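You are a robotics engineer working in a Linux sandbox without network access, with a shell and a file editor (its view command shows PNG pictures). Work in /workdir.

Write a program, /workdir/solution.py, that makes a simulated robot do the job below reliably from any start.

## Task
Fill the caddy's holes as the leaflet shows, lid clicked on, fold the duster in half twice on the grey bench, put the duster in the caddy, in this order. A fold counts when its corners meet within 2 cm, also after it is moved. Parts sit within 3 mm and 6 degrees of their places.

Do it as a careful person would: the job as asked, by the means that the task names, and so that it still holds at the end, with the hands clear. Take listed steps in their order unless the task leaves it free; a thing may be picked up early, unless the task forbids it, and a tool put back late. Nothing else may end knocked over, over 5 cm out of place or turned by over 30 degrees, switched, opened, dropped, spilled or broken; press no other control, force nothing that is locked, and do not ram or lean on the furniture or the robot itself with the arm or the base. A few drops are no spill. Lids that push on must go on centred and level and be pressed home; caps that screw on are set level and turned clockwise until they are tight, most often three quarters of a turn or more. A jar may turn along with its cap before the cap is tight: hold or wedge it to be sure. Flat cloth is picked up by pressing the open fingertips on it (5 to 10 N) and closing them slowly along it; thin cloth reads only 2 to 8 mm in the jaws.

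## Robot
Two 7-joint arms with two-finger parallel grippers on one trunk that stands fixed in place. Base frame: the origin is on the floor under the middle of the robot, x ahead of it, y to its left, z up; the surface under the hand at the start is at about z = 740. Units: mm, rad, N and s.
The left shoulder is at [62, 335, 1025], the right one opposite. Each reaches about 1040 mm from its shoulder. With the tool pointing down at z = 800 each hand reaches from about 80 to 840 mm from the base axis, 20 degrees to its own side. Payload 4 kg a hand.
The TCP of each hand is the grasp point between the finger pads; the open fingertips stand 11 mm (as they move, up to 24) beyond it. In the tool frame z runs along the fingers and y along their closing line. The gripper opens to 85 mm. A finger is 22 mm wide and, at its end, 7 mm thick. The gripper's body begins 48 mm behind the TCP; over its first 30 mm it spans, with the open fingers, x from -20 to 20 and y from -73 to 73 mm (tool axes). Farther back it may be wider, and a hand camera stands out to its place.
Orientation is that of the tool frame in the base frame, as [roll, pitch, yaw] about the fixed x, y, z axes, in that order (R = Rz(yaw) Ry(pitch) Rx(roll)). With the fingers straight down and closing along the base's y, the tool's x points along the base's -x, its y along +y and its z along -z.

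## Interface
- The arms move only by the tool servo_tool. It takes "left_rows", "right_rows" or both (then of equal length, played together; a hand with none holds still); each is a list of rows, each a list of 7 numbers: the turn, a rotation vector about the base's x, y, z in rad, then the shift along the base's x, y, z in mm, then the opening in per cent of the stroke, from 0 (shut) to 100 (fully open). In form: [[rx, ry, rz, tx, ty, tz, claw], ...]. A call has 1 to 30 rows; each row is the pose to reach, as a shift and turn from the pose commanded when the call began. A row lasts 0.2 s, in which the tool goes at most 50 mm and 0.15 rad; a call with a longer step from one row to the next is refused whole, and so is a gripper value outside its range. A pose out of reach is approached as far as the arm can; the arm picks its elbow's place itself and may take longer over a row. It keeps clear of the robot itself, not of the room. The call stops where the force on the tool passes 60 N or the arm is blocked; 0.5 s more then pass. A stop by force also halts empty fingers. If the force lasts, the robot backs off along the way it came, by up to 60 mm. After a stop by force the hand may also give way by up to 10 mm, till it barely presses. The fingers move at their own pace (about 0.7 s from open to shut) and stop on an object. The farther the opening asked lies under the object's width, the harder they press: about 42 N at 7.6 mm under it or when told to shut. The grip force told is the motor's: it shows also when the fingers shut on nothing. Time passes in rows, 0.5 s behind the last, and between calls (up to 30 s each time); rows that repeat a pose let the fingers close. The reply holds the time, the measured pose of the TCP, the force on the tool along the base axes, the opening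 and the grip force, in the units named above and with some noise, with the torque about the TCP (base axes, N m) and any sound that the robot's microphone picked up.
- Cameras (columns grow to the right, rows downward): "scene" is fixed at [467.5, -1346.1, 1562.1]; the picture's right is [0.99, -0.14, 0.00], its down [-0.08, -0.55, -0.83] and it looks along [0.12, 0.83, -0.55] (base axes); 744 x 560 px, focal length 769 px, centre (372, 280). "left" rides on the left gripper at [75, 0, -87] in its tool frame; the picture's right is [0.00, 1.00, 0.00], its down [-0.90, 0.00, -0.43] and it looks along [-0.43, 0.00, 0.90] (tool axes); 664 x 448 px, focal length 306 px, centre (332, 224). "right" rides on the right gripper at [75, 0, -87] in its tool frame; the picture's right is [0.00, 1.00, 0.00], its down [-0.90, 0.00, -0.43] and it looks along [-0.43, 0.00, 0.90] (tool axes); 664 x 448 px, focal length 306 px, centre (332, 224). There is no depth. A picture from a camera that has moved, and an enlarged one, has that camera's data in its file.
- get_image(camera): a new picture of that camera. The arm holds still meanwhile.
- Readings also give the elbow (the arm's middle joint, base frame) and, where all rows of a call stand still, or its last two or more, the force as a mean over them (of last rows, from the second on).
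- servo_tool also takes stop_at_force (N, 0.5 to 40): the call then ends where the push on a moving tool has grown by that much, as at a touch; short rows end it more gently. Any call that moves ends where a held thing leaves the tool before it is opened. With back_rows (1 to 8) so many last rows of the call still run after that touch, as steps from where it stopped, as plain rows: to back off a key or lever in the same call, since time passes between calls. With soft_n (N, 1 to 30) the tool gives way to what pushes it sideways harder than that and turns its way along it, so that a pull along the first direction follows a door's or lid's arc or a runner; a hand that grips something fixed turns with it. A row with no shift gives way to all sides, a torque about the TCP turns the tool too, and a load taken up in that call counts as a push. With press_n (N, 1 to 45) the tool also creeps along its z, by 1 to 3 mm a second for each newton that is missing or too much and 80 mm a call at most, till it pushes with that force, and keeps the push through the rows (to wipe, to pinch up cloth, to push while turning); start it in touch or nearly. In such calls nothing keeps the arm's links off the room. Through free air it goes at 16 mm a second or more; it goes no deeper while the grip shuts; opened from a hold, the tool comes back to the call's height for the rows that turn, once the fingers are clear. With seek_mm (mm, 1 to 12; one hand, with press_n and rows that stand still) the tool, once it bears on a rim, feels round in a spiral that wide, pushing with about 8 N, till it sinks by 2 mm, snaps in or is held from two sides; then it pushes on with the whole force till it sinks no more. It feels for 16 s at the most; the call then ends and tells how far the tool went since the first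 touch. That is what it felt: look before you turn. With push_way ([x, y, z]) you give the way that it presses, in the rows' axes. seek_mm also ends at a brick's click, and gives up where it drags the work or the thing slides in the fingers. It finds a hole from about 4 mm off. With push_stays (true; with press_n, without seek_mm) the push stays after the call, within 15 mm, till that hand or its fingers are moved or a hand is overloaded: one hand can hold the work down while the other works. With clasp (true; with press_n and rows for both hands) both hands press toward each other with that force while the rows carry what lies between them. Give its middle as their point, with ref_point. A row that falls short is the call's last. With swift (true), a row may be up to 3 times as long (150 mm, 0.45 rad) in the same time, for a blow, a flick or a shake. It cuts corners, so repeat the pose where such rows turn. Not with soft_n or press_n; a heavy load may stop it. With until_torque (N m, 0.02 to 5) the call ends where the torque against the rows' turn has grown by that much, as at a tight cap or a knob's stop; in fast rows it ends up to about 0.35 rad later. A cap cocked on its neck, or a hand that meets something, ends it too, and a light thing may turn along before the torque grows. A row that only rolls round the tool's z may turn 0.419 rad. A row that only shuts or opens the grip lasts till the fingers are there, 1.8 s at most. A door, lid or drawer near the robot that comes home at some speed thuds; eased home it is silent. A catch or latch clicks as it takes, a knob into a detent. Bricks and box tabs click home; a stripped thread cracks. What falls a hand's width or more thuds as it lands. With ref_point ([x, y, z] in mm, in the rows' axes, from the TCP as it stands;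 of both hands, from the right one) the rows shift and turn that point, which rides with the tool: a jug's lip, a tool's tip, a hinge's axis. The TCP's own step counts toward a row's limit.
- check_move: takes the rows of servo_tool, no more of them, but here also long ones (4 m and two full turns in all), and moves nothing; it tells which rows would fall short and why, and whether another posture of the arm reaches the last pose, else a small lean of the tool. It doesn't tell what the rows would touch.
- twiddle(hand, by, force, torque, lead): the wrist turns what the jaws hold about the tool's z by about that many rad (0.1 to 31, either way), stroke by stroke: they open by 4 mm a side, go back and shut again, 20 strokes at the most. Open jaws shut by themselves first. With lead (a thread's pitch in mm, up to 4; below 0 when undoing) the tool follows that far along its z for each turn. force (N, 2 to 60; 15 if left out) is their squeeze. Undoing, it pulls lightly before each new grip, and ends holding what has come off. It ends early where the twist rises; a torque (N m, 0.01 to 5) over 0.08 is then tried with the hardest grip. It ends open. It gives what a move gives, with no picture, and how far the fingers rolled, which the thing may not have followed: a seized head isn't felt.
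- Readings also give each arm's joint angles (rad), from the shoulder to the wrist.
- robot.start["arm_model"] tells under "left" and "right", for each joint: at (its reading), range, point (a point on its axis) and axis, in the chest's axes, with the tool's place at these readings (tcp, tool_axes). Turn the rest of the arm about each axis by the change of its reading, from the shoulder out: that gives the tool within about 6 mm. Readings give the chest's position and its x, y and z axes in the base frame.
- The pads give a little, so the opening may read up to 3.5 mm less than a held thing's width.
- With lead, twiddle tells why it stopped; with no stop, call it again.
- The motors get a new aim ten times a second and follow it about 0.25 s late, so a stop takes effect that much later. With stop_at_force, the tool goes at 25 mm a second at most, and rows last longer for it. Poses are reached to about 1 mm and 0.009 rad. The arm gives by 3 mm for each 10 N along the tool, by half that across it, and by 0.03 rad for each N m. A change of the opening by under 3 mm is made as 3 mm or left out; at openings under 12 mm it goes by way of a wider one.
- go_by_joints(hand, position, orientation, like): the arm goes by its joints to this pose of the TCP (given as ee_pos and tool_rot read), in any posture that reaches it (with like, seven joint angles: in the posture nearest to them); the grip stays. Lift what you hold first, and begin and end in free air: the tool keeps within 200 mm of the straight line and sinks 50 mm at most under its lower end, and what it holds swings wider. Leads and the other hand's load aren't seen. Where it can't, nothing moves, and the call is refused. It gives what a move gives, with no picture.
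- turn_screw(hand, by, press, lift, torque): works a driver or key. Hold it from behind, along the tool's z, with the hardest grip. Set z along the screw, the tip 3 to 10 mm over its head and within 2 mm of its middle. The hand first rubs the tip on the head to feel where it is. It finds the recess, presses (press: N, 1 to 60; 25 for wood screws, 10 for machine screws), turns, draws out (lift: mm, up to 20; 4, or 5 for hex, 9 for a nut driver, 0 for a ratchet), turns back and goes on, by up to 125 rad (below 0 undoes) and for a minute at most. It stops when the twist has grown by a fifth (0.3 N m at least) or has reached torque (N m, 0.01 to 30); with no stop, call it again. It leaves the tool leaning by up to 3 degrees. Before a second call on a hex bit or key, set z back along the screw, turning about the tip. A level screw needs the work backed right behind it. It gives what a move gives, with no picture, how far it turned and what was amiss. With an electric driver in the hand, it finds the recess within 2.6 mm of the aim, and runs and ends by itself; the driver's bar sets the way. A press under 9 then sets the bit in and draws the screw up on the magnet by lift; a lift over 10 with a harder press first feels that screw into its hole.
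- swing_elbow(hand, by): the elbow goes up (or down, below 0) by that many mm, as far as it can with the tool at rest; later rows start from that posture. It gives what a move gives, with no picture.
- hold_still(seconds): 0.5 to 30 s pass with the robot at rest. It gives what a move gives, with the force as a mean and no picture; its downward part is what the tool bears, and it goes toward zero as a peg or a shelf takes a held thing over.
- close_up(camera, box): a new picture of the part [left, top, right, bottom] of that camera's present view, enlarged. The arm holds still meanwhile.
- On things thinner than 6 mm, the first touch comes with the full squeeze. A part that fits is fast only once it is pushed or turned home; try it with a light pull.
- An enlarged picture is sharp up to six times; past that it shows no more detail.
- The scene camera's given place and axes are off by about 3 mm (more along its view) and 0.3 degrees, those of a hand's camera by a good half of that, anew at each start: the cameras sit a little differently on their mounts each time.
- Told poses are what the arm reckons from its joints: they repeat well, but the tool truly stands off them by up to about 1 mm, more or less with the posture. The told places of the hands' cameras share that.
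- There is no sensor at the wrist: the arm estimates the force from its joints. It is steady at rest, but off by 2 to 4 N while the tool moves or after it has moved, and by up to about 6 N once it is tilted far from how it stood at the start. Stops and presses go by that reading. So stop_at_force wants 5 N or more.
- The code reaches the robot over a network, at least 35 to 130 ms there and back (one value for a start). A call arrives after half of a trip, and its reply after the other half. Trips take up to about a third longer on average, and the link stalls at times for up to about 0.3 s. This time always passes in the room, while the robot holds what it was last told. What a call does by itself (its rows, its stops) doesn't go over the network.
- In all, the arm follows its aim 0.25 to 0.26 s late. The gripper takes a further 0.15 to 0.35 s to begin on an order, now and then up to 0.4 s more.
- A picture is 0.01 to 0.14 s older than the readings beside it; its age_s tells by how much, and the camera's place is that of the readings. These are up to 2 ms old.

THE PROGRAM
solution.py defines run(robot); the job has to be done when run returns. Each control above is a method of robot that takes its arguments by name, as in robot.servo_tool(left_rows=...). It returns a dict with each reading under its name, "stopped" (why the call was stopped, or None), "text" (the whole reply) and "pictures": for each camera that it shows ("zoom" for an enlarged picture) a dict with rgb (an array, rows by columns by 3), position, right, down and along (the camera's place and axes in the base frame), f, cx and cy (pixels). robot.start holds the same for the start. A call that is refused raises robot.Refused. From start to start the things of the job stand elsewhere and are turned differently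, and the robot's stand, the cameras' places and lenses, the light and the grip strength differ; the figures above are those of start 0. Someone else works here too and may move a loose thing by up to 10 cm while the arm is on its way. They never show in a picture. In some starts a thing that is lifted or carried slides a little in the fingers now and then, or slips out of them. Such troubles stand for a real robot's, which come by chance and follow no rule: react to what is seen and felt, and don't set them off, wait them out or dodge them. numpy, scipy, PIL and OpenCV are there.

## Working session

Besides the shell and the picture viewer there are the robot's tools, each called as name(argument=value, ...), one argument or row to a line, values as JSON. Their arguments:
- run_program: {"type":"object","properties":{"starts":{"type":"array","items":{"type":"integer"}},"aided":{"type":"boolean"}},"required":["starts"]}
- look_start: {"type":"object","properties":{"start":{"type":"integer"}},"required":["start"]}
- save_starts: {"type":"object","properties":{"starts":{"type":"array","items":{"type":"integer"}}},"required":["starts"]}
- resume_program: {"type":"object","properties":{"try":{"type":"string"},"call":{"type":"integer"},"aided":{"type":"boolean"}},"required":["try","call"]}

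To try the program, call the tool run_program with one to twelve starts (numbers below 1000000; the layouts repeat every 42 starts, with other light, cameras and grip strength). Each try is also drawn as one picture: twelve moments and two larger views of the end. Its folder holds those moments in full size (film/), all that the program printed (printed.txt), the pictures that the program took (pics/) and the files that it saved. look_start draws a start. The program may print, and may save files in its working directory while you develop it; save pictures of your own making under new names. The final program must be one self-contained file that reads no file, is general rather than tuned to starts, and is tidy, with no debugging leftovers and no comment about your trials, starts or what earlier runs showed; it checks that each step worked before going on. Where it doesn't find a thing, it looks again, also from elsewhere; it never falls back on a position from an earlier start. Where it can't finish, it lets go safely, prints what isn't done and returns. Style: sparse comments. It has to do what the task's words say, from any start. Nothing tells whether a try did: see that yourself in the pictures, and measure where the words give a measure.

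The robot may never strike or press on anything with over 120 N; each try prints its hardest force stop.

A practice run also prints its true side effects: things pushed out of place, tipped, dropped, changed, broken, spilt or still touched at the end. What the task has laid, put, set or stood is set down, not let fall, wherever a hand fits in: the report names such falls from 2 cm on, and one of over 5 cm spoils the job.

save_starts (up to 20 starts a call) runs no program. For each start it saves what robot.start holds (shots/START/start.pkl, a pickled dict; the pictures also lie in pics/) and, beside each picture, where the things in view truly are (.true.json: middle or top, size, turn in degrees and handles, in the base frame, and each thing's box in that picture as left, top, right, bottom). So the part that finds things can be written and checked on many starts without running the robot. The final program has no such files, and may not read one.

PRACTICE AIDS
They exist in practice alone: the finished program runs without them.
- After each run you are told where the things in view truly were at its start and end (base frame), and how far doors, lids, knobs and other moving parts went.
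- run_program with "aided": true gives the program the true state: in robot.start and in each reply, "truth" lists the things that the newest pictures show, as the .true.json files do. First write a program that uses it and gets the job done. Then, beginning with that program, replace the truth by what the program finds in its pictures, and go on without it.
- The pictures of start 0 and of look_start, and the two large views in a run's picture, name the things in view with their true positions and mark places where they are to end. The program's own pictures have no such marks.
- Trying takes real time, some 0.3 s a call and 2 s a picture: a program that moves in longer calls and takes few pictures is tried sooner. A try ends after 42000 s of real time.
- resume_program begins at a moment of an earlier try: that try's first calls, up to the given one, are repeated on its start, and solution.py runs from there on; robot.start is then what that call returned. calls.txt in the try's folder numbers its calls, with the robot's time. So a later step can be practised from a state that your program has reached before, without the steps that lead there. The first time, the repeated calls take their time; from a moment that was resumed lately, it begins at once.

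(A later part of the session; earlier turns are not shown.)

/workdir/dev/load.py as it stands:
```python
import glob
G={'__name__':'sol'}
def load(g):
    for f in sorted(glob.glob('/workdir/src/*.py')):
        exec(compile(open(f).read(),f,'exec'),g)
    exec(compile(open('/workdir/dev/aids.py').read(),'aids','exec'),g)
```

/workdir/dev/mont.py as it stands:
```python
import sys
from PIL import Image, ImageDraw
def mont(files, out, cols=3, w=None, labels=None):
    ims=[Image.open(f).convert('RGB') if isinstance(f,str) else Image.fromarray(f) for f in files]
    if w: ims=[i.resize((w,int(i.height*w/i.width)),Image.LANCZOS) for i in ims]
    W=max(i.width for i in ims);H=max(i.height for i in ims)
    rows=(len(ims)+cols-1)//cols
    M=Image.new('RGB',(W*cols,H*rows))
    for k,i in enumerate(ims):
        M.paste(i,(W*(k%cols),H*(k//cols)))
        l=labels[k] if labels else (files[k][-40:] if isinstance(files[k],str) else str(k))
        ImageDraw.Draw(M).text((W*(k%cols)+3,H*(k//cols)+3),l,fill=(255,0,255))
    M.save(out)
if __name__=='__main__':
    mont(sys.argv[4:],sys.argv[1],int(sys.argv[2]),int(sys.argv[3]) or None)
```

```bash
cd /workdir && cat tmp/v1.py tmp/ins.py; cat dev/env.py; ls runs/082_start8 runs/082_start8/pics | head -30; df -h /workdir | tail -1
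```

```text
import sys; sys.path.insert(0,'/workdir/tmp')
from ins import *
def rect(e,k=4,lo=-20,hi=60):
    run,n,st,p,fr,size,g=e; v=runview(run,n)
    su,sv=np.sign(into(fr,p)); K=out_of(fr,size/2*(su,sv)); U=-su*way(fr[2]); V=-sv*across(way(fr[2]))
    s=np.arange(lo,hi,1/k); z=CLOTH_Z+6*(st==3)
    P=at(K,z)+s[None,:,None]*at(U,0)+s[:,None,None]*at(V,0); px=v.project(P).astype(np.float32)
    kk=np.array([t for t in v.state['truth'] if t['name']=='duster'][0]['own_corners']); kk=kk[np.linalg.norm(kk[:,:2]-K,axis=1)<80]
    q=v.on_level(v.project(kk),z)[:,:2]-K
    return v,px,np.c_[q@U,q@V],kk
if __name__=='__main__':
  ims=[]
  for e in inspects('07[79]')[:]:
    if e[2]==1 and e[6]<14: continue
    v,px,q,kk=rect(e)
    g=cv2.remap(v.log[...,:2].mean(2),px,None,cv2.INTER_LINEAR)
    sm=cv2.GaussianBlur(g,(0,0),0.7); gx,gy=(cv2.Sobel(sm,cv2.CV_32F,i,1-i,scale=.125) for i in (1,0))
    xx,xy,yy=(cv2.GaussianBlur(a,(0,0),3) for a in (gx*gx,gx*gy,gy*gy)); d=np.hypot(xx-yy,2*xy); l1,l2=(xx+yy+d)/2,(xx+yy-d)/2
    s=np.sqrt(l1)-np.sqrt(np.maximum(l2,0)); n=np.median(np.sqrt(l2[160:,160:]))
    im=np.repeat(np.clip(s/n*60,0,255).astype(np.uint8)[...,None],3,2)
    for a in q: cv2.circle(im,tuple(((a+20)*4).astype(int).tolist()),2,(255,0,0),-1)
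    cv2.putText(im,'%s %d g%d'%(e[0][-2:],e[1],e[6]),(4,20),0,.6,(255,0,255),2); ims.append(im)
  sheet(ims,6,260)
import sys; sys.path.insert(0,'/workdir/dev')
from env import *
import re
def inspects(pat):
    out=[]
    for f in sorted(glob.glob('/workdir/runs/%s_start*/notes.txt'%pat)):
        run=f.split('/')[-2]
        for l in open(f):
            m=re.match(r'\[(\d+) .*INSPECT (\d) \[(.*?)\] \[(.*?)\] \[(.*?)\] ([\d.]+)',l)
            if m: out.append((run,int(m[1]),int(m[2]),*[np.array(m[k].split(),float) for k in (3,4,5)],float(m[6])))
    return out
def crop(e,mark=True):
    run,n,st,p,fr,size,g=e
    v=runview(run,n); im=v.rgb.copy(); k=np.array([t for t in v.state['truth'] if t['name']=='duster'][0]['own_corners'])
    if mark:
        for q,c in zip(v.project(k),k):
            cv2.circle(im,tuple(q.astype(int).tolist()),3,(255,0,0),-1); cv2.putText(im,'%d'%(c[2]-740-6*(st==3)),tuple((q+5).astype(int).tolist()),0,0.6,(0,0,255),1)
    h=im.shape[0]; im=np.ascontiguousarray(im[:,(im.shape[1]-h)//2:][:,:h])
    cv2.putText(im,'%s %d st%d gap%d'%(run.replace('_start',' '),n,st,g),(4,22),0,0.8,(255,0,255),2); return im
if __name__=='__main__':
    ev=[e for e in inspects(sys.argv[1]) if str(e[2]) in sys.argv[2]]
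    a=int(sys.argv[3]) if len(sys.argv)>3 else 0
    print(len(ev)); sheet([crop(e) for e in ev[a:a+15]],5,320)
import sys,pickle,json,glob,os; sys.path.insert(0,'/workdir/dev')
import load; load.load(globals())
from mont import mont
from PIL import Image
def mkview(d):
    v=View.__new__(View); v.__dict__.update(d); return v
def fileview(png):
    d=json.load(open(png[:-4]+'.json')); d['rgb']=np.array(Image.open(png).convert('RGB')); return View(d)
def true_of(s):
    T={}
    for k in (s%42,s%42+42,s%42+84):
        for f in glob.glob(f'/workdir/shots/{k}/pics/*.true.json'):
            for t in json.load(open(f))['things']: T[t['name']]=t
    return T
def mkview(d,cast=None):
    return View(dict(rgb=d['rgb'],position=d['origin'],right=d['frame'][:,0],down=d['frame'][:,1],along=d['frame'][:,2],f=d['f'],cx=d['centre'][0]+.5,cy=d['centre'][1]+.5),cast)
def draw(im,v,shape,origins,axes,col=(0,255,0),k=1):
    p,t,seen=shape.outline(v,origins,axes)
    for q in v.project(p[0][seen[0]]):
        if abs(q).max()<5000: cv2.circle(im,tuple(np.round(((q+.5)*k-.5)*16).astype(int).tolist()),16,col,-1,cv2.LINE_AA,4)
    return im
def runviews(run):
    out={}
    with open(f'/workdir/runs/{run}/views.pkl','rb') as f:
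        while True:
            try: r=pickle.load(f)
            except EOFError: break
            out[r[0]]=r
    return out
def runfile(run,n):
    fs=sorted(f for f in glob.glob(f'/workdir/runs/{run}/pics/*.png') if not os.path.basename(f).startswith('000_'))
    fs.sort(key=lambda f:int(os.path.basename(f).split('_')[0]))
    ks=sorted(runviews(run)); return fs[len(fs)-len(ks)+ks.index(n)]
def runview(run,n):
    r=runviews(run)[n]; f=runfile(run,n)
    d=json.load(open(f[:-4]+'.json')); d['rgb']=np.array(Image.open(f).convert('RGB')); v=View(d,r[3])
    if r[2]: v.ride(*r[2])
    v.state=r[4]; v.cam=r[1]; v.hand=r[2]
    return v
def sheet(ims,cols,w=500,out='/workdir/tmp/a.png'):
    h=int(w*ims[0].shape[0]/ims[0].shape[1]); ims=[cv2.resize(np.ascontiguousarray(i),(w,h),interpolation=cv2.INTER_AREA) for i in ims]
    ims+= [0*ims[0]]*(-len(ims)%cols)
    Image.fromarray(np.vstack([np.hstack(ims[i:i+cols]) for i in range(0,len(ims),cols)])).save(out)
def layout(s):
    b,c,l,d,parts,box=pickle.load(open('/workdir/tmp/layouts.pkl','rb'))[s%42]
    p=Workplace(None); p.bench,p.caddy,p.leaflet=b,c,l; p.duster=d; p.start_parts=parts; p.box=box
    p.parts={n:(at(out_of(c,HOLES[n]),CADDY_FLOOR),np.eye(3)) for n in HOLES}
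    return p
def plan_im(p,polys=(),label=''):
    im=np.full((200,300,3),255,np.uint8); f=lambda q:np.c_[160-np.array(q)[:,1]/6.2,195-np.array(q)[:,0]/6.2].astype(np.int32)
    R=lambda fr,a,b,c=None:out_of(fr,[(a,b),(-a,b),(-a,-b if c is None else c),(a,-b if c is None else c)])
    cv2.polylines(im,[f(R(p.bench,360,620))],True,(0,0,0)); cv2.fillPoly(im,[f(R(p.caddy,113,155))],(200,150,90)); cv2.fillPoly(im,[f(R(p.caddy,113,-71,-155))],(130,60,30)); cv2.fillPoly(im,[f(R(p.leaflet,210,100))],(150,150,255))
    cv2.fillPoly(im,[f(p.box)],(240,220,0))
    for q in f(list(p.start_parts.values())): cv2.circle(im,tuple(q.tolist()),3,(0,0,200),-1)
    for h in HANDS: cv2.circle(im,tuple(f([SHOULDER[h]])[0].tolist()),int(712/6.2),(0,180,0))
    for q in polys: cv2.polylines(im,[f(q)],True,(255,0,0))
    cv2.putText(im,label,(2,12),0,0.45,(255,0,255)); return im
def looks(run,cams=('left',),r=260,mark=True):
    ims=[]
    for n,rec in sorted(runviews(run).items()):
        if rec[1] not in cams: continue
        v=runview(run,n); t=[t for t in v.state.get('truth') or [] if t['name']=='duster']
        if rec[1]=='scene':
            h=v.rgb.shape[0]; im=cv2.resize(v.rgb[:,(v.rgb.shape[1]-h)//2:][:,:h],(520,520))
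        else:
            y=v.yellow()
            if y.sum()<800 or v.origin[2]<1000 or v.f>345: continue
            c=v.on_level(np.argwhere(y).mean(0)[::-1],742) if not t else t[0]['centre']
            s=np.linspace(r,-r,520); P=at(c,742)+np.dstack([*np.meshgrid(s,s,indexing='ij'),np.zeros((520,520))])
            im=cv2.remap(v.rgb,v.project(P).astype(np.float32),None,cv2.INTER_CUBIC)
            if t and mark:
                for i,k in enumerate(t[0]['own_corners']):
                    q=v.on_level(v.project(np.array(k)),742); cv2.circle(im,(int(260-(q[1]-c[1])*260/r),int(260-(q[0]-c[0])*260/r)),4,[(255,0,0),(0,160,0),(0,0,255),(255,255,255)][i],-1)
        cv2.putText(im,'%s %d'%(run,n),(4,22),0,0.7,(255,0,255),2); ims.append(im)
    return ims
runs/082_start8:
calls.txt
cp_f0_5.pkl
cp_f1_6.pkl
cp_f2_7.pkl
cp_f3_8.pkl
cp_filled.pkl
film.png
notes.txt
printed.txt
solution.py
trace.txt
views.pkl
/dev/vda        252G  2.1G   80G   3% /ls: cannot access 'runs/082_start8/pics': No such file or directory
```

```bash
cd /workdir && cat dev/passes.py; python3 dev/passes.py 082; grep -E "LOOK|PASS|lifted|span|pinched" runs/082_start43/notes.txt | cut -c1-200 | head -64
```

```text
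import sys,re,glob
for f in sorted(glob.glob('/workdir/runs/%s_start*/notes.txt'%sys.argv[1])):
    if len(sys.argv)>2 and f.split('start')[1].split('/')[0] not in sys.argv[2:]: continue
    o=''; on=False
    for l in open(f):
        if 'NEAT' in l:
            on=True; m=re.search(r'\[(\d+) .*NEAT (\d) \[(.*)\] ([\d.]+) (\w+) gap ([\d.]+)',l); a,b=map(float,m[3].split())
            o+=' | %s'%('%.2f'%(a*b*float(m[4])/312**2) if m[2]=='0' else '%s:GAP%d'%(m[2],float(m[6])))
        elif not on: continue
        elif 'PASS' in l:
            m=re.search(r'PASS (\w+) ([\d.]+) 0 (\[.*?\]) ',l); o+=' c%d'%float(m[2])+''.join('(%d,%d)'%t for t in eval(m[3]))
        elif '] span' in l: o+=' s%d'%float(l.split()[-1])
        elif 'TROUBLE' in l: o+=' !'+l.split('TROUBLE')[1][5:25].strip()
    print(f.split('/')[-2],o)
082_start11  | 0.22 c11(2,25)(0,44) s242 | 0.35 c5(1,45)(2,30) s248 | 0.65 c4(0,44)(3,46) s254 | 0.84 !duster's edge did no | 0.83 !duster's edge did no | 0.84 c2(1,45)(2,46) s266 | 0.75 | 1:GAP10 !duster's edge did no | 1:GAP6 | 2:GAP12 | 3:GAP13
082_start17  | 0.20 c10(0,25)(2,34) s249 | 0.48 c8(1,40)(2,107) s194 | 0.53 c2(0,48)(3,47) s264 | 0.80 !duster's edge did no | 0.80 | 1:GAP9 | 2:GAP9 | 3:GAP15
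082_start25  | 0.23 c12(3,46)(2,46) s164 | 0.66 c4(0,48)(1,45) s252 | 0.78 !duster does not stan | 0.78 !duster is not in the | 0.17 c14(3,39)(1,46) s182 | 0.38 c8(1,34)(3,24) s149 | 0.34 c7(2,46)(0,17) s259 | 0.23 c12(3,23)(2,33) s295 | 0.42
082_start26  | 0.22 c11(2,48)(0,37) s283 | 0.36 c4(1,46)(2,49) s257 | 0.43 c7(0,42)(2,50) s320 | 0.37 c6(0,40)(3,47) s209 | 0.54 c3(2,49)(3,42) s217 | 0.65 c4(2,44)(1,48) s232 | 0.72 c3(0,49)(1,45) s224 | 0.69 c8(3,35)(2,36) s178 | 0.55 c5(0,48)(1,47) s209 | 0.64 c5(0,35)(3,47) s203 | 0.66 c3(2,45)(3,41) s243 | 0.56 c5(2,38)(1,46) s201 | 0.59 c3(0,49)(1,41) s225 | 0.65
082_start27  | 0.22 c9(2,46)(0,43) s290 | 0.51 c4(0,30)(1,43) s212 | 0.73 c3(2,46)(1,35) s233 | 0.72 c3(3,46)(0,37) s227 | 0.71 c3(2,47)(1,38) s226 | 0.62 c3(3,31)(0,15) s230 | 0.68 | 1:GAP5 !robot refused go_by_ | 2:GAP13 | 3:GAP12
082_start31  | 0.22 c9(0,19)(2,41) s226 | 0.33 c5(1,46)(2,44) s219 | 0.28 c8(2,18)(1,24) s240 | 0.32 c7(0,45)(2,40) s325 | 0.20 c11(0,53)(3,11) s150 | 0.34 c8(2,53)(3,48) s199 | 0.29 c7(0,47)(3,52) s186 | 0.22 c7(0,53)(2,47) s301 | 0.22 c10(1,37)(2,46) s170 | 0.27 c7(0,43)(2,48) s287 | 0.20
082_start43  | 0.17 c13(2,31)(0,47) s248 | 0.60 c5(1,47)(2,100) s243 | 0.55 c4(0,44)(3,45) s242 | 0.65 c2(0,43)(1,48) s217 | 0.72 c2(2,46)(1,46) s225 | 0.73 c3(2,40)(3,47) s212 | 0.74 c2(0,45)(3,41) s222 | 0.77 c1(0,40)(1,48) s226 | 0.78 c2(2,46)(1,45) s219 | 0.71 c3(2,38)(3,48) s208 | 0.66 c2(0,47)(3,42) s229 | 0.68 c3(0,39)(1,37) s215 | 0.75 | 1:GAP10 | 2:GAP6 | 3:GAP17
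082_start45  | 0.16 c10(0,15)(3,13) s207 | 0.29 c14(3,14)(0,24) !jaws jammed on the d | 0.31 c14(0,22)(3,44) s275 | 0.38 c5(1,44)(2,45) s257 | 0.64 c2(0,49)(3,46) s256 | 0.82 | 1:GAP14 !robot refused servo_ | 1:GAP12 | 2:GAP10 | 3:GAP28 c2(0,97) | 0.20 c11(0,6)(3,112) s122 | 0.33 c6(0,14)(3,48) s199 | 0.36 c6(3,21)(2,71) s248 | 0.41
082_start60  | 0.18 c10(0,24)(2,31) s261 | 0.60 c2(1,40)(2,48) s265 | 0.78 | 1:GAP6 !robot refused servo_ | 1:GAP6 | 2:GAP9 | 3:GAP27 c1(1,96) | 0.26 c10(2,110)(2,20) !duster is not in the | 0.25 c10(2,114)(2,26) !duster is not in the | 0.24 c12(2,114)(2,24) s125 | 0.16 c3(0,22) | 0.18 c13(3,17)(2,7) s178 | 0.19 c13(3,1)(2,46) s183 | 0.24 c12(2,50)(3,25) s198 | 0.29
082_start8  | 0.24 c10(2,46)(0,35) s221 | 0.35 c7(1,47)(2,46) s241 | 0.24 c10(0,50)(2,42) s280 | 0.26 c12(2,33)(1,22) s190 | 0.73 | 1:GAP12 | 2:GAP10 | 3:GAP14
[125 t216] LOOK 0 area 0.17 [[542, 270, 741], [531, 190, 740], [505, 30, 741], [576, 129, 741]] sides [145, 80, 162, 121] open 0.21 top 806.00 w 84.80 85.20
[125 t216] PASS rl 13.58 0 [(2, 31), (0, 47)] | [524.8 155.2  -0. ] [537.  60.   0.]
[131 t236] pinched [6.0, 7.9] [2.4, 4.3] [0.0, -0.0]
[131 t236] lifted [[520, 261, 766], [536, 178, 741], [482, 40, 776], [561, 124, 744]] sides [144, 88, 152, 119] open 0.18 top 814.00 w 4.30 2.40
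[145 t256] span 248.33
[153 t272] LOOK 0 area 0.60 [[535, 191, 755], [352, 128, 741], [515, -123, 741], [464, 11, 742]] sides [193, 194, 299, 143] open 0.61 top 765.00 w 85.20 84.80
[153 t272] PASS lr 5.09 0 [(1, 47), (2, 100)] | [477.4  28.7   0.9] [537.  60.   0.]
[159 t292] pinched [3.6, 4.3] [1.9, 1.9] [0.0, 0.0]
[159 t292] lifted [[536, 178, 750], [377, 142, 759], [524, -114, 741], [469, -8, 746]] sides [197, 163, 295, 119] open 0.51 top 795.00 w 1.90 1.90
[167 t305] span 243.82
[175 t322] LOOK 0 area 0.54 [[386, 155, 749], [560, 211, 741], [434, -55, 747], [443, -127, 749]] sides [287, 182, 294, 72] open 0.54 top 784.00 w 85.20 85.20
[175 t322] PASS lr 4.13 0 [(0, 44), (3, 45)] | [415.7  11.9   0.2] [537.  60.   0.]
[181 t351] pinched [1.9, 2.9] [1.9, 2.4] [0.0, 0.0]
[181 t351] lifted [[415, 153, 764], [534, 199, 741], [439, -60, 805], [470, -107, 757]] sides [265, 129, 283, 73] open 0.41 top 805.00 w 1.90 2.40
[189 t364] span 242.39
[196 t378] LOOK 0 area 0.65 [[571, 202, 741], [338, 148, 741], [450, 7, 748], [594, -99, 769]] sides [303, 239, 180, 180] open 0.65 top 769.00 w 85.20 84.80
[196 t378] PASS lr 2.79 0 [(0, 43), (1, 48)] | [474.5 172.5  -1.4] [537.  60.   0.]
[202 t399] pinched [7.6, 4.0] [1.9, 1.9] [-0.0, 0.0]
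[202 t399] lifted [[567, 173, 761], [356, 112, 756], [443, 9, 743], [597, -64, 782]] sides [239, 219, 135, 174] open 0.54 top 793.00 w 1.90 1.90
[209 t412] span 217.57
[216 t425] LOOK 0 area 0.72 [[606, 150, 768], [570, -70, 741], [329, -55, 747], [414, 196, 742]] sides [199, 224, 241, 265] open 0.71 top 777.00 w 85.20 84.80
[216 t425] PASS lr 2.29 0 [(2, 46), (1, 46)] | [468.2 -59.9   1.5] [537.  60.   0.]
[222 t443] pinched [6.5, 4.0] [1.9, 4.0] [0.1, -0.0]
[222 t443] lifted [[596, 134, 763], [565, -36, 755], [335, -16, 766], [407, 189, 747]] sides [197, 172, 231, 218] open 0.61 top 795.00 w 1.90 4.00
[229 t456] span 225.47
[236 t470] LOOK 0 area 0.73 [[389, -97, 754], [564, -39, 744], [566, 195, 742], [343, 192, 741]] sides [292, 184, 234, 223] open 0.72 top 765.00 w 85.20 84.80
[236 t470] PASS lr 3.52 0 [(2, 40), (3, 47)] | [472.8 193.5  -1.6] [537.  60.   0.]
[242 t490] pinched [4.3, 4.3] [1.9, 1.9] [0.0, 0.1]
[242 t490] lifted [[370, -84, 749], [557, -19, 743], [566, 170, 768], [348, 163, 759]] sides [248, 198, 190, 218] open 0.64 top 794.00 w 1.90 1.90
[250 t504] span 212.50
[257 t518] LOOK 0 area 0.74 [[335, -68, 748], [399, 216, 741], [590, 149, 754], [568, -75, 747]] sides [233, 291, 202, 225] open 0.73 top 772.00 w 85.20 85.20
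[257 t518] PASS lr 2.66 0 [(0, 45), (3, 41)] | [470.6 -72.    1.5] [537.  60.   0.]
[263 t541] pinched [1.9, 6.0] [1.9, 3.6] [0.0, -0.1]
[263 t541] lifted [[338, -41, 760], [388, 204, 741], [585, 133, 756], [564, -44, 758]] sides [226, 250, 209, 178] open 0.61 top 794.00 w 1.90 3.60
[270 t554] span 222.12
[277 t568] LOOK 0 area 0.77 [[576, 196, 742], [336, 192, 741], [348, -77, 741], [583, -35, 757]] sides [231, 240, 269, 239] open 0.76 top 776.00 w 85.20 85.20
[277 t568] PASS lr 1.95 0 [(0, 40), (1, 48)] | [476.  193.5  -1.5] [537.  60.   0.]
[283 t588] pinched [6.8, 4.3] [4.8, 1.9] [-0.0, 0.0]
[283 t588] lifted [[571, 164, 761], [348, 156, 756], [387, -71, 741], [589, 7, 757]] sides [158, 223, 230, 217] open 0.58 top 794.00 w 4.80 1.90
[290 t600] span 226.12
[297 t614] LOOK 0 area 0.78 [[588, 153, 752], [573, -76, 741], [335, -66, 741], [385, 232, 767]] sides [218, 229, 238, 303] open 0.78 top 767.00 w 85.20 85.20
[297 t614] PASS lr 2.39 0 [(2, 46), (1, 45)] | [474.3 -69.4   1.5] [537.  60.   0.]
[303 t629] pinched [1.9, 4.3] [1.9, 4.3] [0.1, 0.0]
[303 t629] lifted [[588, 134, 755], [577, -51, 770], [343, -43, 765], [382, 208, 768]] sides [219, 185, 234, 254] open 0.64 top 796.00 w 1.90 4.30
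[309 t640] span 219.14
[316 t655] LOOK 0 area 0.71 [[387, -95, 776], [554, -37, 743], [555, 189, 742], [346, 197, 741]] sides [296, 179, 226, 209] open 0.70 top 776.00 w 85.20 85.20
[316 t655] PASS lr 3.59 0 [(2, 38), (3, 48)] | [474.2 195.   -1.6] [537.  60.   0.]
[323 t676] pinched [7.9, 1.9] [3.1, 1.9] [0.0, 0.1]
[323 t676] lifted [[368, -74, 768], [551, -17, 743], [551, 171, 767], [351, 164, 755]] sides [238, 193, 189, 200] open 0.57 top 795.00 w 3.10 1.90
[329 t688] span 208.50
[339 t703] LOOK 0 area 0.66 [[343, -51, 741], [480, 189, 758], [615, 124, 752], [579, -67, 742]] sides [236, 276, 149, 194] open 0.67 top 776.00 w 85.20 85.20
[339 t703] PASS lr 2.32 0 [(0, 47), (3, 42)] | [481.3 -58.2   1.5] [537.  60.   0.]
[345 t725] pinched [7.9, 2.4] [1.9, 2.4] [0.1, -0.0]
[345 t725] lifted [[359, -20, 754], [465, 163, 774], [617, 124, 749], [582, -41, 768]] sides [224, 212, 158, 169] open 0.58 top 792.00 w 1.90 2.40
[353 t739] span 229.22
[360 t753] LOOK 0 area 0.67 [[563, 193, 742], [341, 163, 741], [417, 0, 741], [593, -55, 782]] sides [252, 224, 179, 188] open 0.67 top 782.00 w 85.20 85.20
[360 t753] PASS lr 3.54 0 [(0, 39), (1, 37)] | [462.8 177.1  -1.4] [537.  60.   0.]
[366 t772] pinched [7.9, 11.2] [5.2, 2.4] [-0.0, 0.0]
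[366 t772] lifted [[553, 157, 766], [363, 125, 745], [419, -3, 741], [615, -48, 777]] sides [214, 193, 139, 204] open 0.55 top 794.00 w 5.20 2.40
[373 t785] span 215.17
[380 t799] LOOK 0 area 0.75 [[593, 145, 763], [570, -64, 741], [368, -106, 741], [362, 202, 752]] sides [238, 211, 206, 308] open 0.75 top 763.00 w 85.20 85.20
[412 t869] LOOK 1 area 0.50 [[272, 137, 742], [563, 59, 751], [571, 64, 756], [271, 136, 748]] sides [6, 301, 10, 308] open 0.51 top 756.00 w 85.20 85.20
[456 t969] LOOK 2 area 0.26 [[384, 69, 744], [387, 65, 742], [388, 68, 743], [390, 67, 744]] sides [6, 5, 3, 2] open 0.27 top 755.00 w 85.20 85.20
[494 t1056] LOOK 2 area 0.26 [[618, -356, 747], [604, -346, 750], [610, -351, 748], [616, -350, 747]] sides [6, 17, 8, 6] open 0.27 top 765.00 w 85.20 84.80
```

```bash
cd /workdir; grep -h -A1 "drawn" runs/08[2]_*/notes.txt runs/079*/notes.txt | grep -E "drawn|near" | grep -B1 near | grep -v '^--' | paste - - | awk -F'sides' '{print $2}' | cut -c1-150 | grep -v "open 0\.[45]" | head -40; ls tmp/*.py
```

```text
 [302, 240, 307, 206] open 0.83 top 758.00 w 4.80 4.00	[207 t371] near 413.50 [398.4 156.2] [ 401.5 -117.9]
 [301, 240, 308, 205] open 0.83 top 758.00 w 3.60 3.10	[241 t429] near 413.75 [398.1 158.7] [ 400.4 -114.8]
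 [310, 236, 299, 212] open 0.84 top 759.00 w 4.40 3.60	[295 t534] near 413.62 [401.1 158.1] [ 399.6 -118.1]
 [303, 234, 310, 180] open 0.81 top 765.00 w 4.10 2.70	[203 t362] near 316.14 [304.1 189.1] [297.1 -90. ]
 [303, 236, 313, 180] open 0.80 top 764.00 w 3.70 4.10	[237 t423] near 316.02 [304.  187.3] [304.6 -98.2]
 [191, 305, 201, 305] open 0.75 top 766.00 w 3.20 3.60	[600 t1112] near 414.94 [412.9 141.9] [ 403.9 -144.6]
 [183, 306, 203, 305] open 0.75 top 766.00 w 3.60 3.20	[609 t1123] near 414.94 [411.9 145.8] [ 394.1 -135.4]
 [179, 305, 204, 311] open 0.76 top 766.00 w 2.90 3.60	[637 t1167] near 414.81 [420.1 149.6] [ 398.1 -133.1]
 [165, 306, 198, 308] open 0.74 top 766.00 w 2.90 3.20	[646 t1179] near 414.81 [405.6 141.5] [ 400.8 -140.5]
 [243, 161, 312, 193] open 0.70 top 763.00 w 4.00 3.20	[274 t523] near 314.47 [300.5 140.6] [ 303.1 -137.6]
 [246, 215, 210, 306] open 0.76 top 766.00 w 3.60 4.00	[393 t822] near 222.49 [204.5 198.3] [204.5 -77.5]
 [306, 198, 304, 233] open 0.81 top 759.00 w 4.30 4.30	[246 t444] near 215.39 [197.3 166.5] [ 199.1 -110.5]
 [307, 212, 305, 209] open 0.81 top 758.00 w 4.40 4.80	[183 t310] near 218.59 [210.1 139. ] [ 208.6 -140. ]
 [305, 211, 305, 209] open 0.79 top 758.00 w 4.80 4.80	[192 t320] near 218.59 [205.6 140.5] [ 199.7 -137.7]
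 [297, 239, 277, 207] open 0.82 top 770.00 w 3.60 3.20	[227 t398] near 415.83 [395.8 128.9] [ 396.8 -129.8]
 [310, 294, 269, 238] open 0.88 top 762.00 w 3.10 3.10	[319 t737] near 222.83 [208.5 202.6] [206.8 -77.8]
 [310, 297, 277, 238] open 0.89 top 760.00 w 4.30 3.10	[351 t783] near 222.83 [208.7 201.7] [204.8 -78.8]
 [309, 297, 277, 239] open 0.89 top 760.00 w 3.60 3.10	[383 t829] near 222.83 [208.9 200.8] [206.8 -78. ]
 [309, 298, 277, 239] open 0.89 top 760.00 w 2.90 2.90	[415 t875] near 222.83 [204.2 198.7] [206.2 -79. ]
 [309, 297, 278, 238] open 0.89 top 759.00 w 5.20 3.60	[447 t920] near 222.83 [209.  202.7] [205.8 -77.8]
 [310, 297, 277, 239] open 0.89 top 760.00 w 2.90 3.10	[479 t968] near 222.83 [206.8 201.5] [206.8 -79. ]
 [307, 297, 278, 239] open 0.89 top 760.00 w 3.10 2.40	[511 t1012] near 222.83 [207.8 200.3] [205.8 -77.1]
 [309, 298, 277, 239] open 0.89 top 759.00 w 3.10 2.90	[543 t1059] near 222.83 [210.1 202.1] [206.8 -78. ]
 [311, 298, 278, 239] open 0.89 top 759.00 w 3.60 4.30	[575 t1105] near 222.83 [208.8 203.9] [203.9 -77.6]
 [309, 298, 278, 239] open 0.89 top 760.00 w 3.60 2.90	[607 t1151] near 222.83 [208.2 200.7] [204.8 -78.8]
 [311, 298, 277, 239] open 0.89 top 760.00 w 2.90 3.60	[639 t1197] near 222.83 [209.8 202.8] [208.8 -79. ]
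 [310, 298, 278, 238] open 0.89 top 759.00 w 3.10 4.00	[671 t1244] near 222.83 [209.5 203.7] [206.8 -78.8]
 [311, 299, 278, 239] open 0.89 top 760.00 w 3.60 3.10	[703 t1290] near 222.83 [208.9 203.7] [204.8 -79.3]
 [311, 300, 278, 238] open 0.87 top 759.00 w 4.80 4.00	[732 t1336] near 216.53 [201.4 200.5] [199.5 -80.6]
 [311, 298, 278, 238] open 0.87 top 759.00 w 2.90 2.90	[761 t1380] near 216.28 [203.  201.7] [201.3 -79.4]
 [310, 297, 279, 238] open 0.86 top 759.00 w 4.00 2.90	[790 t1425] near 216.53 [204.6 202.6] [200.1 -78. ]
 [312, 298, 278, 238] open 0.87 top 759.00 w 3.60 2.90	[819 t1470] near 216.53 [203.6 203. ] [199.5 -79.6]
 [310, 298, 279, 238] open 0.88 top 759.00 w 3.60 4.80	[848 t1515] near 216.66 [204.7 203.8] [195.7 -74.7]
 [310, 300, 277, 239] open 0.87 top 759.00 w 4.00 3.10	[877 t1560] near 216.66 [204.7 202.4] [200.7 -78.7]
 [310, 299, 277, 239] open 0.86 top 759.00 w 3.10 2.90	[906 t1605] near 216.78 [203.8 203.7] [199.8 -76.2]
 [310, 299, 278, 239] open 0.86 top 759.00 w 4.80 2.40	[935 t1651] near 216.53 [202.6 202.1] [199.5 -77.6]
 [312, 300, 278, 239] open 0.88 top 759.00 w 4.30 3.10	[964 t1695] near 216.66 [205.7 204.3] [200.7 -78.1]
 [312, 299, 276, 239] open 0.87 top 759.00 w 4.00 3.10	[993 t1742] near 216.53 [203.7 203.1] [200.5 -78.4]
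 [312, 298, 276, 239] open 0.87 top 759.00 w 2.90 4.80	[1022 t1784] near 216.66 [203.6 202.9] [200.7 -78.5]
 [309, 234, 289, 213] open 0.82 top 770.00 w 3.90 3.90	[737 t1401] near 465.86 [449.9 139.3] [ 457.2 -138.5]
tmp/b1.py
tmp/b2.py
tmp/cz.py
tmp/dr.py
tmp/e.py
tmp/e1.py
tmp/f_foldunder.py
tmp/f_old.py
tmp/fit.py
tmp/g_brink_v1.py
tmp/g_foldunder.py
tmp/g_midline.py
tmp/g_under.py
tmp/h_duster_v1.py
tmp/head.py
tmp/ins.py
tmp/k1.py
tmp/k2.py
tmp/kin.py
tmp/l.py
tmp/lay.py
tmp/lk.py
tmp/m1.py
tmp/m2.py
tmp/m3.py
tmp/m4.py
tmp/nz.py
tmp/p.py
tmp/q.py
tmp/s1.py
tmp/s2.py
tmp/stub_carry.py
tmp/stub_fill.py
tmp/stub_full.py
tmp/stub_scoop.py
tmp/stub_stress.py
tmp/t.py
tmp/t1.py
tmp/t2.py
tmp/t3.py
tmp/t4.py
tmp/t5.py
tmp/t6.py
tmp/t7.py
tmp/t8.py
tmp/tips.py
tmp/v.py
tmp/v1.py
tmp/z.py
```

```bash
cd /workdir && cat src/c_world.py
```

```text
SIZES = {"can": (26.0, 42.0), "lid": (27.0, 11.0), "stick": (13.0, 56.0), "bar": (16.0, 62.0), "brush": (12.0, 83.0)}
# For each part: its width in the jaws, the height on it that is gripped, and how far the fingertips pass that.
GRIPS = {"can": (52.0, 30.0, 8.5), "lid": (53.5, 6.5, 4.2), "stick": (26.0, 40.0, 14.0),
         "bar": (24.0, 43.0, 15.0), "brush": (20.0, 39.0, 14.0)}
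PARK = {hand: (np.array([385.0, 510.0 * SIDE[hand], 950.0]), tool_axes(0.0)) for hand in HANDS}


def nearer_hand(point):
    return "left" if point[1] > 0 else "right"


def hand_balls(width):
    """Balls (x, y, z, radius) that fill a hand, in its tool frame; the first sixteen are the pads."""
    half, tip = width / 2, fingertip(width)
    finger = [(x, half + 3, tip - z, 5) for x in (-6, 6) for z in (5, 14, 23, 32)]
    links = [(0, half + 7, tip - 26, 9), (0, 46, -78, 21), (0, 15, -68, 20), (55, 28, -148, 24)]
    links += [ball for x in (-6, 6) for ball in ((x, half + 18, tip - 50, 14), (x, half / 2 + 36, -56, 15))]
    body = [(80, 0, -97, 23), (-42, 0, -95, 24), (0, 0, -310, 56)] + [(0, 0, -z, 43) for z in range(118, 300, 32)]
    mirrored = [[(x, y * side, z, r) for x, y, z, r in balls for side in (1, -1)] for balls in (finger, links)]
    return np.array(mirrored[0] + mirrored[1] + body, float)


def placed(balls, pos, axes):
    return np.c_[pos + balls[:, :3] @ axes.T, balls[:, 3]]


def forearm_balls(hand, joints):
    points = chain(hand, joints)[0]
    return np.c_[np.linspace(points[5], points[3], 6), np.linspace(55, 70, 6)]


def box_distance(*overhangs):
    overhangs = np.stack(np.broadcast_arrays(*overhangs))
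    return np.linalg.norm(np.maximum(overhangs, 0), axis=0) + np.minimum(overhangs.max(0), 0)


def into(frame, points):
    """The two level coordinates of points in a frame given as x, y and yaw."""
    off = np.asarray(points)[..., :2] - frame[:2]
    return off @ way(frame[2]), off @ across(way(frame[2]))


def out_of(frame, points):
    points = np.array(points, float)
    points[..., :2] = frame[:2] + points[..., :2] @ np.array([way(frame[2]), across(way(frame[2]))])
    return points


def part_hull(name, origin, axes, margin=2.0):
    radius, height = SIZES[name]
    return origin + np.array([at((radius + margin) * way(a), z) for a in np.arange(0, 6.28, 0.4)
                              for z in (-margin, height + margin)]) @ axes.T


def part_balls(name, origin, axes):
    radius, height = SIZES[name]
    if name in ("can", "lid"):
        balls = [(*(radius - 5) * way(a), z, 5) for a in np.arange(0, 6.28, 0.785) for z in (5, height - 5)]
    else:
        balls = [(0, 0, z, radius) for z in np.linspace(radius, height - radius, 4)]
    return placed(np.array(balls, float), origin, axes)


def is_lying(axes):
    return abs(axes[2, 2]) < 0.5


def resting(name, ground, lying):
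    """Makes rows of x, y and yaw into poses of a part that stands, or lies with its top towards yaw."""
    width, height, _ = GRIPS[name]
    if lying:
        return standing(lambda rows: ground(rows) + width / 2, turn([0, math.pi / 2, 0]), height * UP)
    return standing(ground)


def pose_of(poses, row):
    origins, axes = poses(np.array([row], float))
    return origins[0], axes[0]


def row_of(name, origin, axes):
    return at(origin + GRIPS[name][1] * axes[:, 2], bearing(axes[:, 2 if is_lying(axes) else 0]))


class Workplace:
    """What stands where, and how the hands get about among it."""

    def __init__(self, rig):
        self.rig = rig
        self.bench = self.caddy = self.leaflet = None
        self.parts = {}
        self.heap = np.zeros((0, 2))

    def bench_margin(self, points):
        u, v = into(self.bench, points)
        return np.minimum(BENCH_HALF[0] - np.abs(u), BENCH_HALF[1] - np.abs(v))

    def ground(self, points):
        """The height that a thing at these places rests on."""
        u, v = into(self.caddy, points)
        return np.where((np.abs(u) < 113) & (np.abs(v) < 155), np.where(v < -71, BLOCK_TOP, CADDY_FLOOR), BENCH_Z)

    def caddy_distance(self, points):
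        u, v = into(self.caddy, points)
        tray = np.maximum(np.abs(u), np.abs(v - TRAY_MIDDLE[1]))
        return np.minimum(box_distance(np.abs(u) - 113, np.abs(v + 113) - 42, points[..., 2] - BLOCK_TOP),
                          box_distance(np.abs(tray - 109) - 4, points[..., 2] - TRAY_TOP))

    def leaflet_distance(self, points):
        u, v = into(self.leaflet, points)
        height = points[..., 2] - BENCH_Z
        return box_distance(np.abs(u) - 214, np.max([0.5 * height - 0.866 * (v + 104), height - 270, v - 100], 0))

    def room_on_bench(self, points):
        """How far these places on the bench are from its edges, the caddy and the leaflet."""
        u, v = into(self.caddy, points)
        p, q = into(self.leaflet, points)
        return np.min([self.bench_margin(points), box_distance(np.abs(u) - 113, np.abs(v) - 155),
                       box_distance(np.abs(p) - 214, np.maximum(-104 - q, q - 400))], 0)

    def arm_balls(self, hand):
        rig = self.rig
        return np.r_[placed(hand_balls(rig.width(hand)), rig.pos(hand), rig.axes(hand)), forearm_balls(hand, rig.joints(hand))]

    def clearance(self, balls, skip=(), others=None):
        """The least distance from these balls to anything but the bench, the duster and the skipped things."""
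        points, radii = balls[:, :3], balls[:, 3]
        u, v = into(self.bench, points)
        distances = [self.leaflet_distance(points), BENCH_HALF[0] + 50 - u, BENCH_HALF[1] + 180 - v]
        if "caddy" not in skip and self.caddy is not None:
            distances.append(self.caddy_distance(points))
        for name, (origin, axes) in self.parts.items():
            if name not in skip:
                radius, height = SIZES[name]
                x, y, z = ((points - origin) @ axes).T
                distances.append(box_distance(np.hypot(x, y) - radius, np.abs(z - height / 2) - height / 2))
        if others is not None:
            distances.append((np.linalg.norm(points[:, None] - others[:, :3], axis=2) - others[:, 3]).min(1) - 25)
        return float((np.min(distances, 0) - radii).min())

    def heap_distance(self, balls):
        if not len(self.heap):
            return 999.0
        level = np.linalg.norm(balls[:, None, :2] - self.heap, axis=2).min(1)
        return float((box_distance(level - 4, balls[:, 2] - BENCH_Z - 60) - balls[:, 3]).min())

    def route(self, hand, pos, axes, balls, loaded):
        """The fault and the waypoints of the best way to a pose; a load stays low, over the bench and beside the duster."""
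        rig = self.rig
        start, others = rig.pos(hand), self.arm_balls(OTHER[hand])

        def room(pose):
            now = placed(balls, *pose)
            return min(self.clearance(now, others=others), self.heap_distance(now) + 10)

        def ease(joints):
            return min(self.clearance(forearm_balls(hand, joints), others=others) - 10, 60 * (1.25 - joint_strain(joints)))

        def footing(pose):
            below = at(pose[0] + 20 * pose[1][:, 2], BENCH_Z)
            return min(self.bench_margin(below), self.heap_distance(np.array([[*below, 0]])))

        ends = (start, rig.axes(hand)), (pos, axes)
        wanted = min(12.0 if loaded else 18.0, min(map(room, ends)) - 1)
        sure, easy = min(40.0, min(map(footing, ends)) - 1), min(0.0, ease(rig.joints(hand)) - 3)
        halfway, half_turned = next(rig.legs(hand, [(pos, axes)]))[0](0.5)
        outward = unit((halfway - SHOULDER[hand])[:2])
        upright = tool_axes(split_axes(half_turned)[0])
        best = math.inf, None
        for height, (radius, turned) in itertools.product(
                (0, 860, 915, 970, 1050), ((0, None), (520, half_turned), (400, half_turned), (630, half_turned), (520, upright))):
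            goals = [(at(start, height), None)] * bool(height > start[2] + 5)
            if radius:
                goals.append((at(SHOULDER[hand][:2] + radius * outward, max(height, halfway[2])), turned))
            goals += [(at(pos, height), axes)] * bool(height > pos[2] + 5) + [(pos, axes)]
            poses = rig.poses_along(hand, goals)
            fault = max(0, wanted - min(map(room, poses)))
            if loaded:
                fault += max(0, sure - min(map(footing, poses))) / 20
            if fault < best[0] - 0.1:
                fault += max(0, easy - min(map(ease, rehearse(hand, rig.joints(hand), poses))))
            if fault < best[0] - 0.1:
                best = fault, goals
            if fault < 0.1:
                break
        return best

    def travel(self, hand, pos, axes, claw=None, load=None):
        """Brings a hand through free air to a pose; load is balls in its tool frame."""
        rig = self.rig
        loaded = load is not None
        balls = np.concatenate([hand_balls(max(rig.width(hand), claw or 0))] + [load] * loaded)
        if rig.is_at(hand, pos, axes, 1.0) and claw in (None, rig.claw[hand]):
            return
        for attempt in range(3):
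            if attempt == 2 and not loaded:
                self.unwind(hand)
            self.straighten(hand, 40 if attempt == 0 else 2)
            fault, goals = self.route(hand, pos, axes, balls, loaded)
            if fault > 4:
                note("ROUTE fault", hand, attempt, float(fault), pos, rig.joints(hand))
            if fault > (4, 8, 16)[attempt]:
                continue
            held = rig.width(hand)
            rig.follow({hand: goals}, {hand: claw}, 140 if loaded else 185)
            if loaded and rig.width(hand) < (held - 2.5 if held > 10 else 0.5):
                raise Failed("the load left the fingers")
            if rig.is_at(hand, pos, axes):
                return
        raise Failed(f"the {hand} hand did not reach its place")

    def straighten(self, hand, sag):
        """Brings an arm's elbow back up if it has sunk by more than sag."""
        rig = self.rig
        top = chain(hand, plain_posture(hand, rig.pos(hand), rig.axes(hand)))[0][3, 2]
        sunk = top - chain(hand, rig.joints(hand))[0][3, 2]
        if sunk > sag:
            with contextlib.suppress(Failed):
                rig.call("swing_elbow", hand=hand, by=float(sunk))

    def unwind(self, hand):
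        """Lifts an empty hand well clear and brings its arm back into the plain posture."""
        rig, pos, home = self.rig, self.rig.pos(hand), np.array([460.0, 310.0 * SIDE[hand], 1060.0])
        rig.follow({hand: [(at(pos, max(pos[2], 890)), None), (at((2 * pos + home) / 3, 1020), None)]})
        with contextlib.suppress(Failed):
            rig.unwind(hand, home, tool_axes(0.0))

    def park(self, hand):
        if norm(self.rig.pos(hand) - PARK[hand][0]) > 10:
            self.travel(hand, *PARK[hand], claw=STROKE)

    def viewpoint(self, hand, point, height, unlike, slant):
        """A pose from which a hand's camera looks down on a point at a slant, away from the given camera places."""
        outward = bearing(point - SHOULDER[hand])
        now = split_axes(self.rig.axes(hand))[0]
        others, balls = self.arm_balls(OTHER[hand]), hand_balls(STROKE)
        best = None
        for swing, pitch, scale in itertools.product(np.arange(-2.4, 2.5, 0.4), (-0.25, 0, 0.2, 0.45, 0.7), (1, 0.75)):
            axes = tool_axes(outward + swing, pitch)
            sight = axes @ CAMERA_AXES @ [0, -0.27, 1]
            camera = point + sight * scale * height / sight[2]
            pos = camera - axes @ CAMERA_AT
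            effort = strain(hand, pos, axes)
            cost = effort + 20 * max(effort - 0.9, 0) + (4 + 20 * norm(slant)) * norm(sight[:2] - slant) ** 2 + 3 * (1 - scale)
            cost += 0.2 * abs(wrap(outward + swing - now)) + sum(max(0, 3 - norm(camera - u) / 50) for u in unlike)
            if best is None or cost < best[0]:
                cost += max(0, 25 - self.clearance(placed(balls, pos, axes), others=others))
            if best is None or cost < best[0]:
                best = cost, pos, axes
        return best[1:]

    def overlook(self, point, height=420.0, unlike=(), slant=(0, 0)):
        point = at(point, BENCH_Z)
        hand = nearer_hand(point)
        if abs(self.rig.pos(OTHER[hand])[1] - point[1]) < 330:
            self.park(OTHER[hand])
        self.travel(hand, *self.viewpoint(hand, point, height, unlike, slant), claw=STROKE)
        return self.picture(hand)

    def picture(self, camera):
        view = self.rig.look(camera)
        view.balance(self.rig.cast.get(camera), self.bench_box())
        corners = lattice(*[(-0.9, 0.9)] * 3)
        balls = np.concatenate([self.arm_balls(hand) for hand in HANDS if hand != camera])
        return view.without([ball[:3] + ball[3] * corners for ball in balls])

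    def bench_box(self):
        return self.bench[:2] - BENCH_HALF, self.bench[:2] + [60, BENCH_HALF[1]]

    def survey(self):
        """Finds the bench, the leaflet and the caddy, and returns views of the bench."""
        rig = self.rig
        first = [rig.view_of(camera, rig.robot.start["pictures"][camera]) for camera in HANDS]
        views = []
        for x, y in ((530, 330), (560, 170), (500, 450)):
            rig.follow({hand: [(at((x, y * SIDE[hand]), 1075), tool_axes(0.0, 0.15))] for hand in HANDS})
            views += [rig.look(hand) for hand in HANDS]
            wide = first + views + [rig.look("scene")]
            if self.find_furniture(wide[:-1], wide[-1]):
                break
        else:
            raise Failed("the bench and the leaflet were not found")
        for view in wide:
            view.balance(None, self.bench_box())
        for hand, view in zip(HANDS, views[-2:]):
            rig.cast[hand] = view.cast
            rig.mount[hand] = mount_offset([view, rig.peer(hand, rig.pos(hand), 45)], rig.width(hand))
        rig.cast["scene"] = wide[-1].cast
        views += [self.overlook(self.bench[:2] + [-170, y]) for y in (380, -40)]
        if not self.find_caddy(wide + views[-2:]):
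            self.seek_caddy()
        self.find_heap(views)
        return views

    def find_furniture(self, hand_views, scene_view):
        views = hand_views + [scene_view]
        rows = lattice(np.arange(450, 1000, 7), np.arange(-550, 550, 7), [0])
        x = search(bench_shape(), views, standing(), rows, (1, 1, 0), 5, 2)[0][0]
        rows = lattice([x], np.arange(-550, 550, 1.5), [0])
        ends = np.prod([bench_end_shape(side).score(hand_views, *standing()(rows), 2.5) for side in (1, -1)], 0) ** 0.5
        self.bench, bench_score = refine(bench_shape(), views, standing(), rows[ends.argmax()], (1, 1, 0.001), 3, 2)
        rows = lattice(np.arange(0, 320, 20), np.arange(-440, 440, 20), np.arange(-2.17, -0.9, 0.12)) + self.bench
        self.leaflet, leaflet_score = search(leaflet_shape(), views, standing(), rows, (1, 1, 0.005), 10, 2)
        note("furniture", self.bench, bench_score, ends.max(), self.leaflet, leaflet_score)
        return min(bench_score, ends.max()) > 0.25 and leaflet_score > 0.28

    def find_caddy(self, views):
        rows = lattice(np.arange(-270, 220, 16), np.arange(-540, 540, 16), np.arange(0, 6.28, 0.175)) + self.bench
        found, score = search(caddy_shape(), views, standing(), rows, (1, 1, 0.008), 8, 1.5)
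        note("caddy", found, score)
        if score > 0.35:
            self.set_caddy(found)
        return score > 0.35

    def seek_caddy(self):
        places = [self.bench[:2] + [-120, y] for y in (-330, -100, 150, 400)]
        for place in places if self.caddy is None else [self.caddy[:2]] + places:
            if self.find_caddy([self.overlook(place)]):
                return
        raise Failed("the caddy was not found")

    def set_caddy(self, frame):
        """Takes the caddy's new place, with the parts that are in it."""
        for name, (origin, axes) in self.parts.items():
            u, v = into(self.caddy, origin)
            if abs(u) < 113 and abs(v) < 155:
                self.parts[name] = out_of(frame, [u, v, origin[2]]), turn((frame[2] - self.caddy[2]) * UP) @ axes
        self.caddy = np.array(frame[:3])

    def find_heap(self, views):
        places = out_of(self.bench, lattice(np.arange(-380, 300, 6), np.arange(-640, 640, 6), [BENCH_Z + 14]))
        seen = sum(view.shows(places).astype(int) for view in views)
        yellow = sum(sample(view.yellow() * view.open, view.project(places)) for view in views)
        self.heap = places[(yellow > 0.6 * seen) & (seen > 0), :2]

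    def hulls(self, but=None):
        """Points round the leaflet and round each known part."""
        board = [leaflet_point(x, rise) for x in (-218, 218) for rise in (-0.03, 1.02)] + [(218, 104, 0), (-218, 104, 0)]
        parts = [part_hull(name, *pose) for name, pose in self.parts.items() if name != but]
        return [out_of(self.leaflet, np.add(board, BENCH_Z * UP))] + parts

    def spot_part(self, name, views, places, lying=False):
        """The score and the pose of the best match of a part at or between these places."""
        yaws = np.arange(0, 6.28, 0.314) if lying else (0, 0.52, 1.05) if name == "bar" else (0,)
        rows = np.concatenate([np.c_[places[:, :2], np.full(len(places), yaw)] for yaw in yaws])
        poses, spin = resting(name, self.ground, lying), 0.04 if lying else 0.07 * (name == "bar")
        row, score = search(SHAPES[name], [view.without(self.hulls(name), self.heap) for view in views], poses, rows, (1, 1, spin), 3, 1.2)
        note("spot", name, lying, row, score)
        return score, pose_of(poses, row)

    def find_parts(self, views):
        places = out_of(self.bench, lattice(np.arange(-345, 260, 4), np.arange(-605, 605, 4)))
        places = places[self.room_on_bench(places) > 5]
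        views = [view.without([out_of(self.caddy, lattice((-115, 115), (-157, 157), (BENCH_Z, TRAY_TOP)))]) for view in views]
        for name in ("bar", "can", "stick", "lid", "brush"):
            score, pose = self.spot_part(name, views, places)
            if score > 0.33:
                self.parts[name] = pose

    def seek_part(self, name, near, empty):
        """Looks for a part, standing or lying, first near a place and then all over, but not at the empty spots."""
        middles = [self.bench[:2] + [x, y] for x in (-200, 20) for y in (0, 380, -380)]
        for middle in middles if near is None else [near[:2]] + middles:
            with contextlib.suppress(Failed):
                views = [self.overlook(middle, 360)]
                views.append(self.overlook(middle, 360, [views[0].origin]))
                places = at(middle, BENCH_Z + 15) + lattice(np.arange(-220, 221, 4), np.arange(-240, 241, 4), [0])
                pixels = np.array([view.project(places) for view in views])
                inside = np.all((pixels > 35) & (pixels < views[0].size - 35), 2).any(0) & (self.bench_margin(places) > 8)
                for spot in empty:
                    inside &= np.linalg.norm(places[:, :2] - spot, axis=1) > 14
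                rests = (False,) if name == "lid" else (False, True)
                score, pose = max((self.spot_part(name, views, places[inside], lying) for lying in rests), key=lambda match: match[0])
                if score > 0.33 and all(norm(row_of(name, *pose)[:2] - spot) > 8 for spot in empty):
                    self.parts[name] = pose
                    return
        raise Failed(f"the {name} was not found")
```

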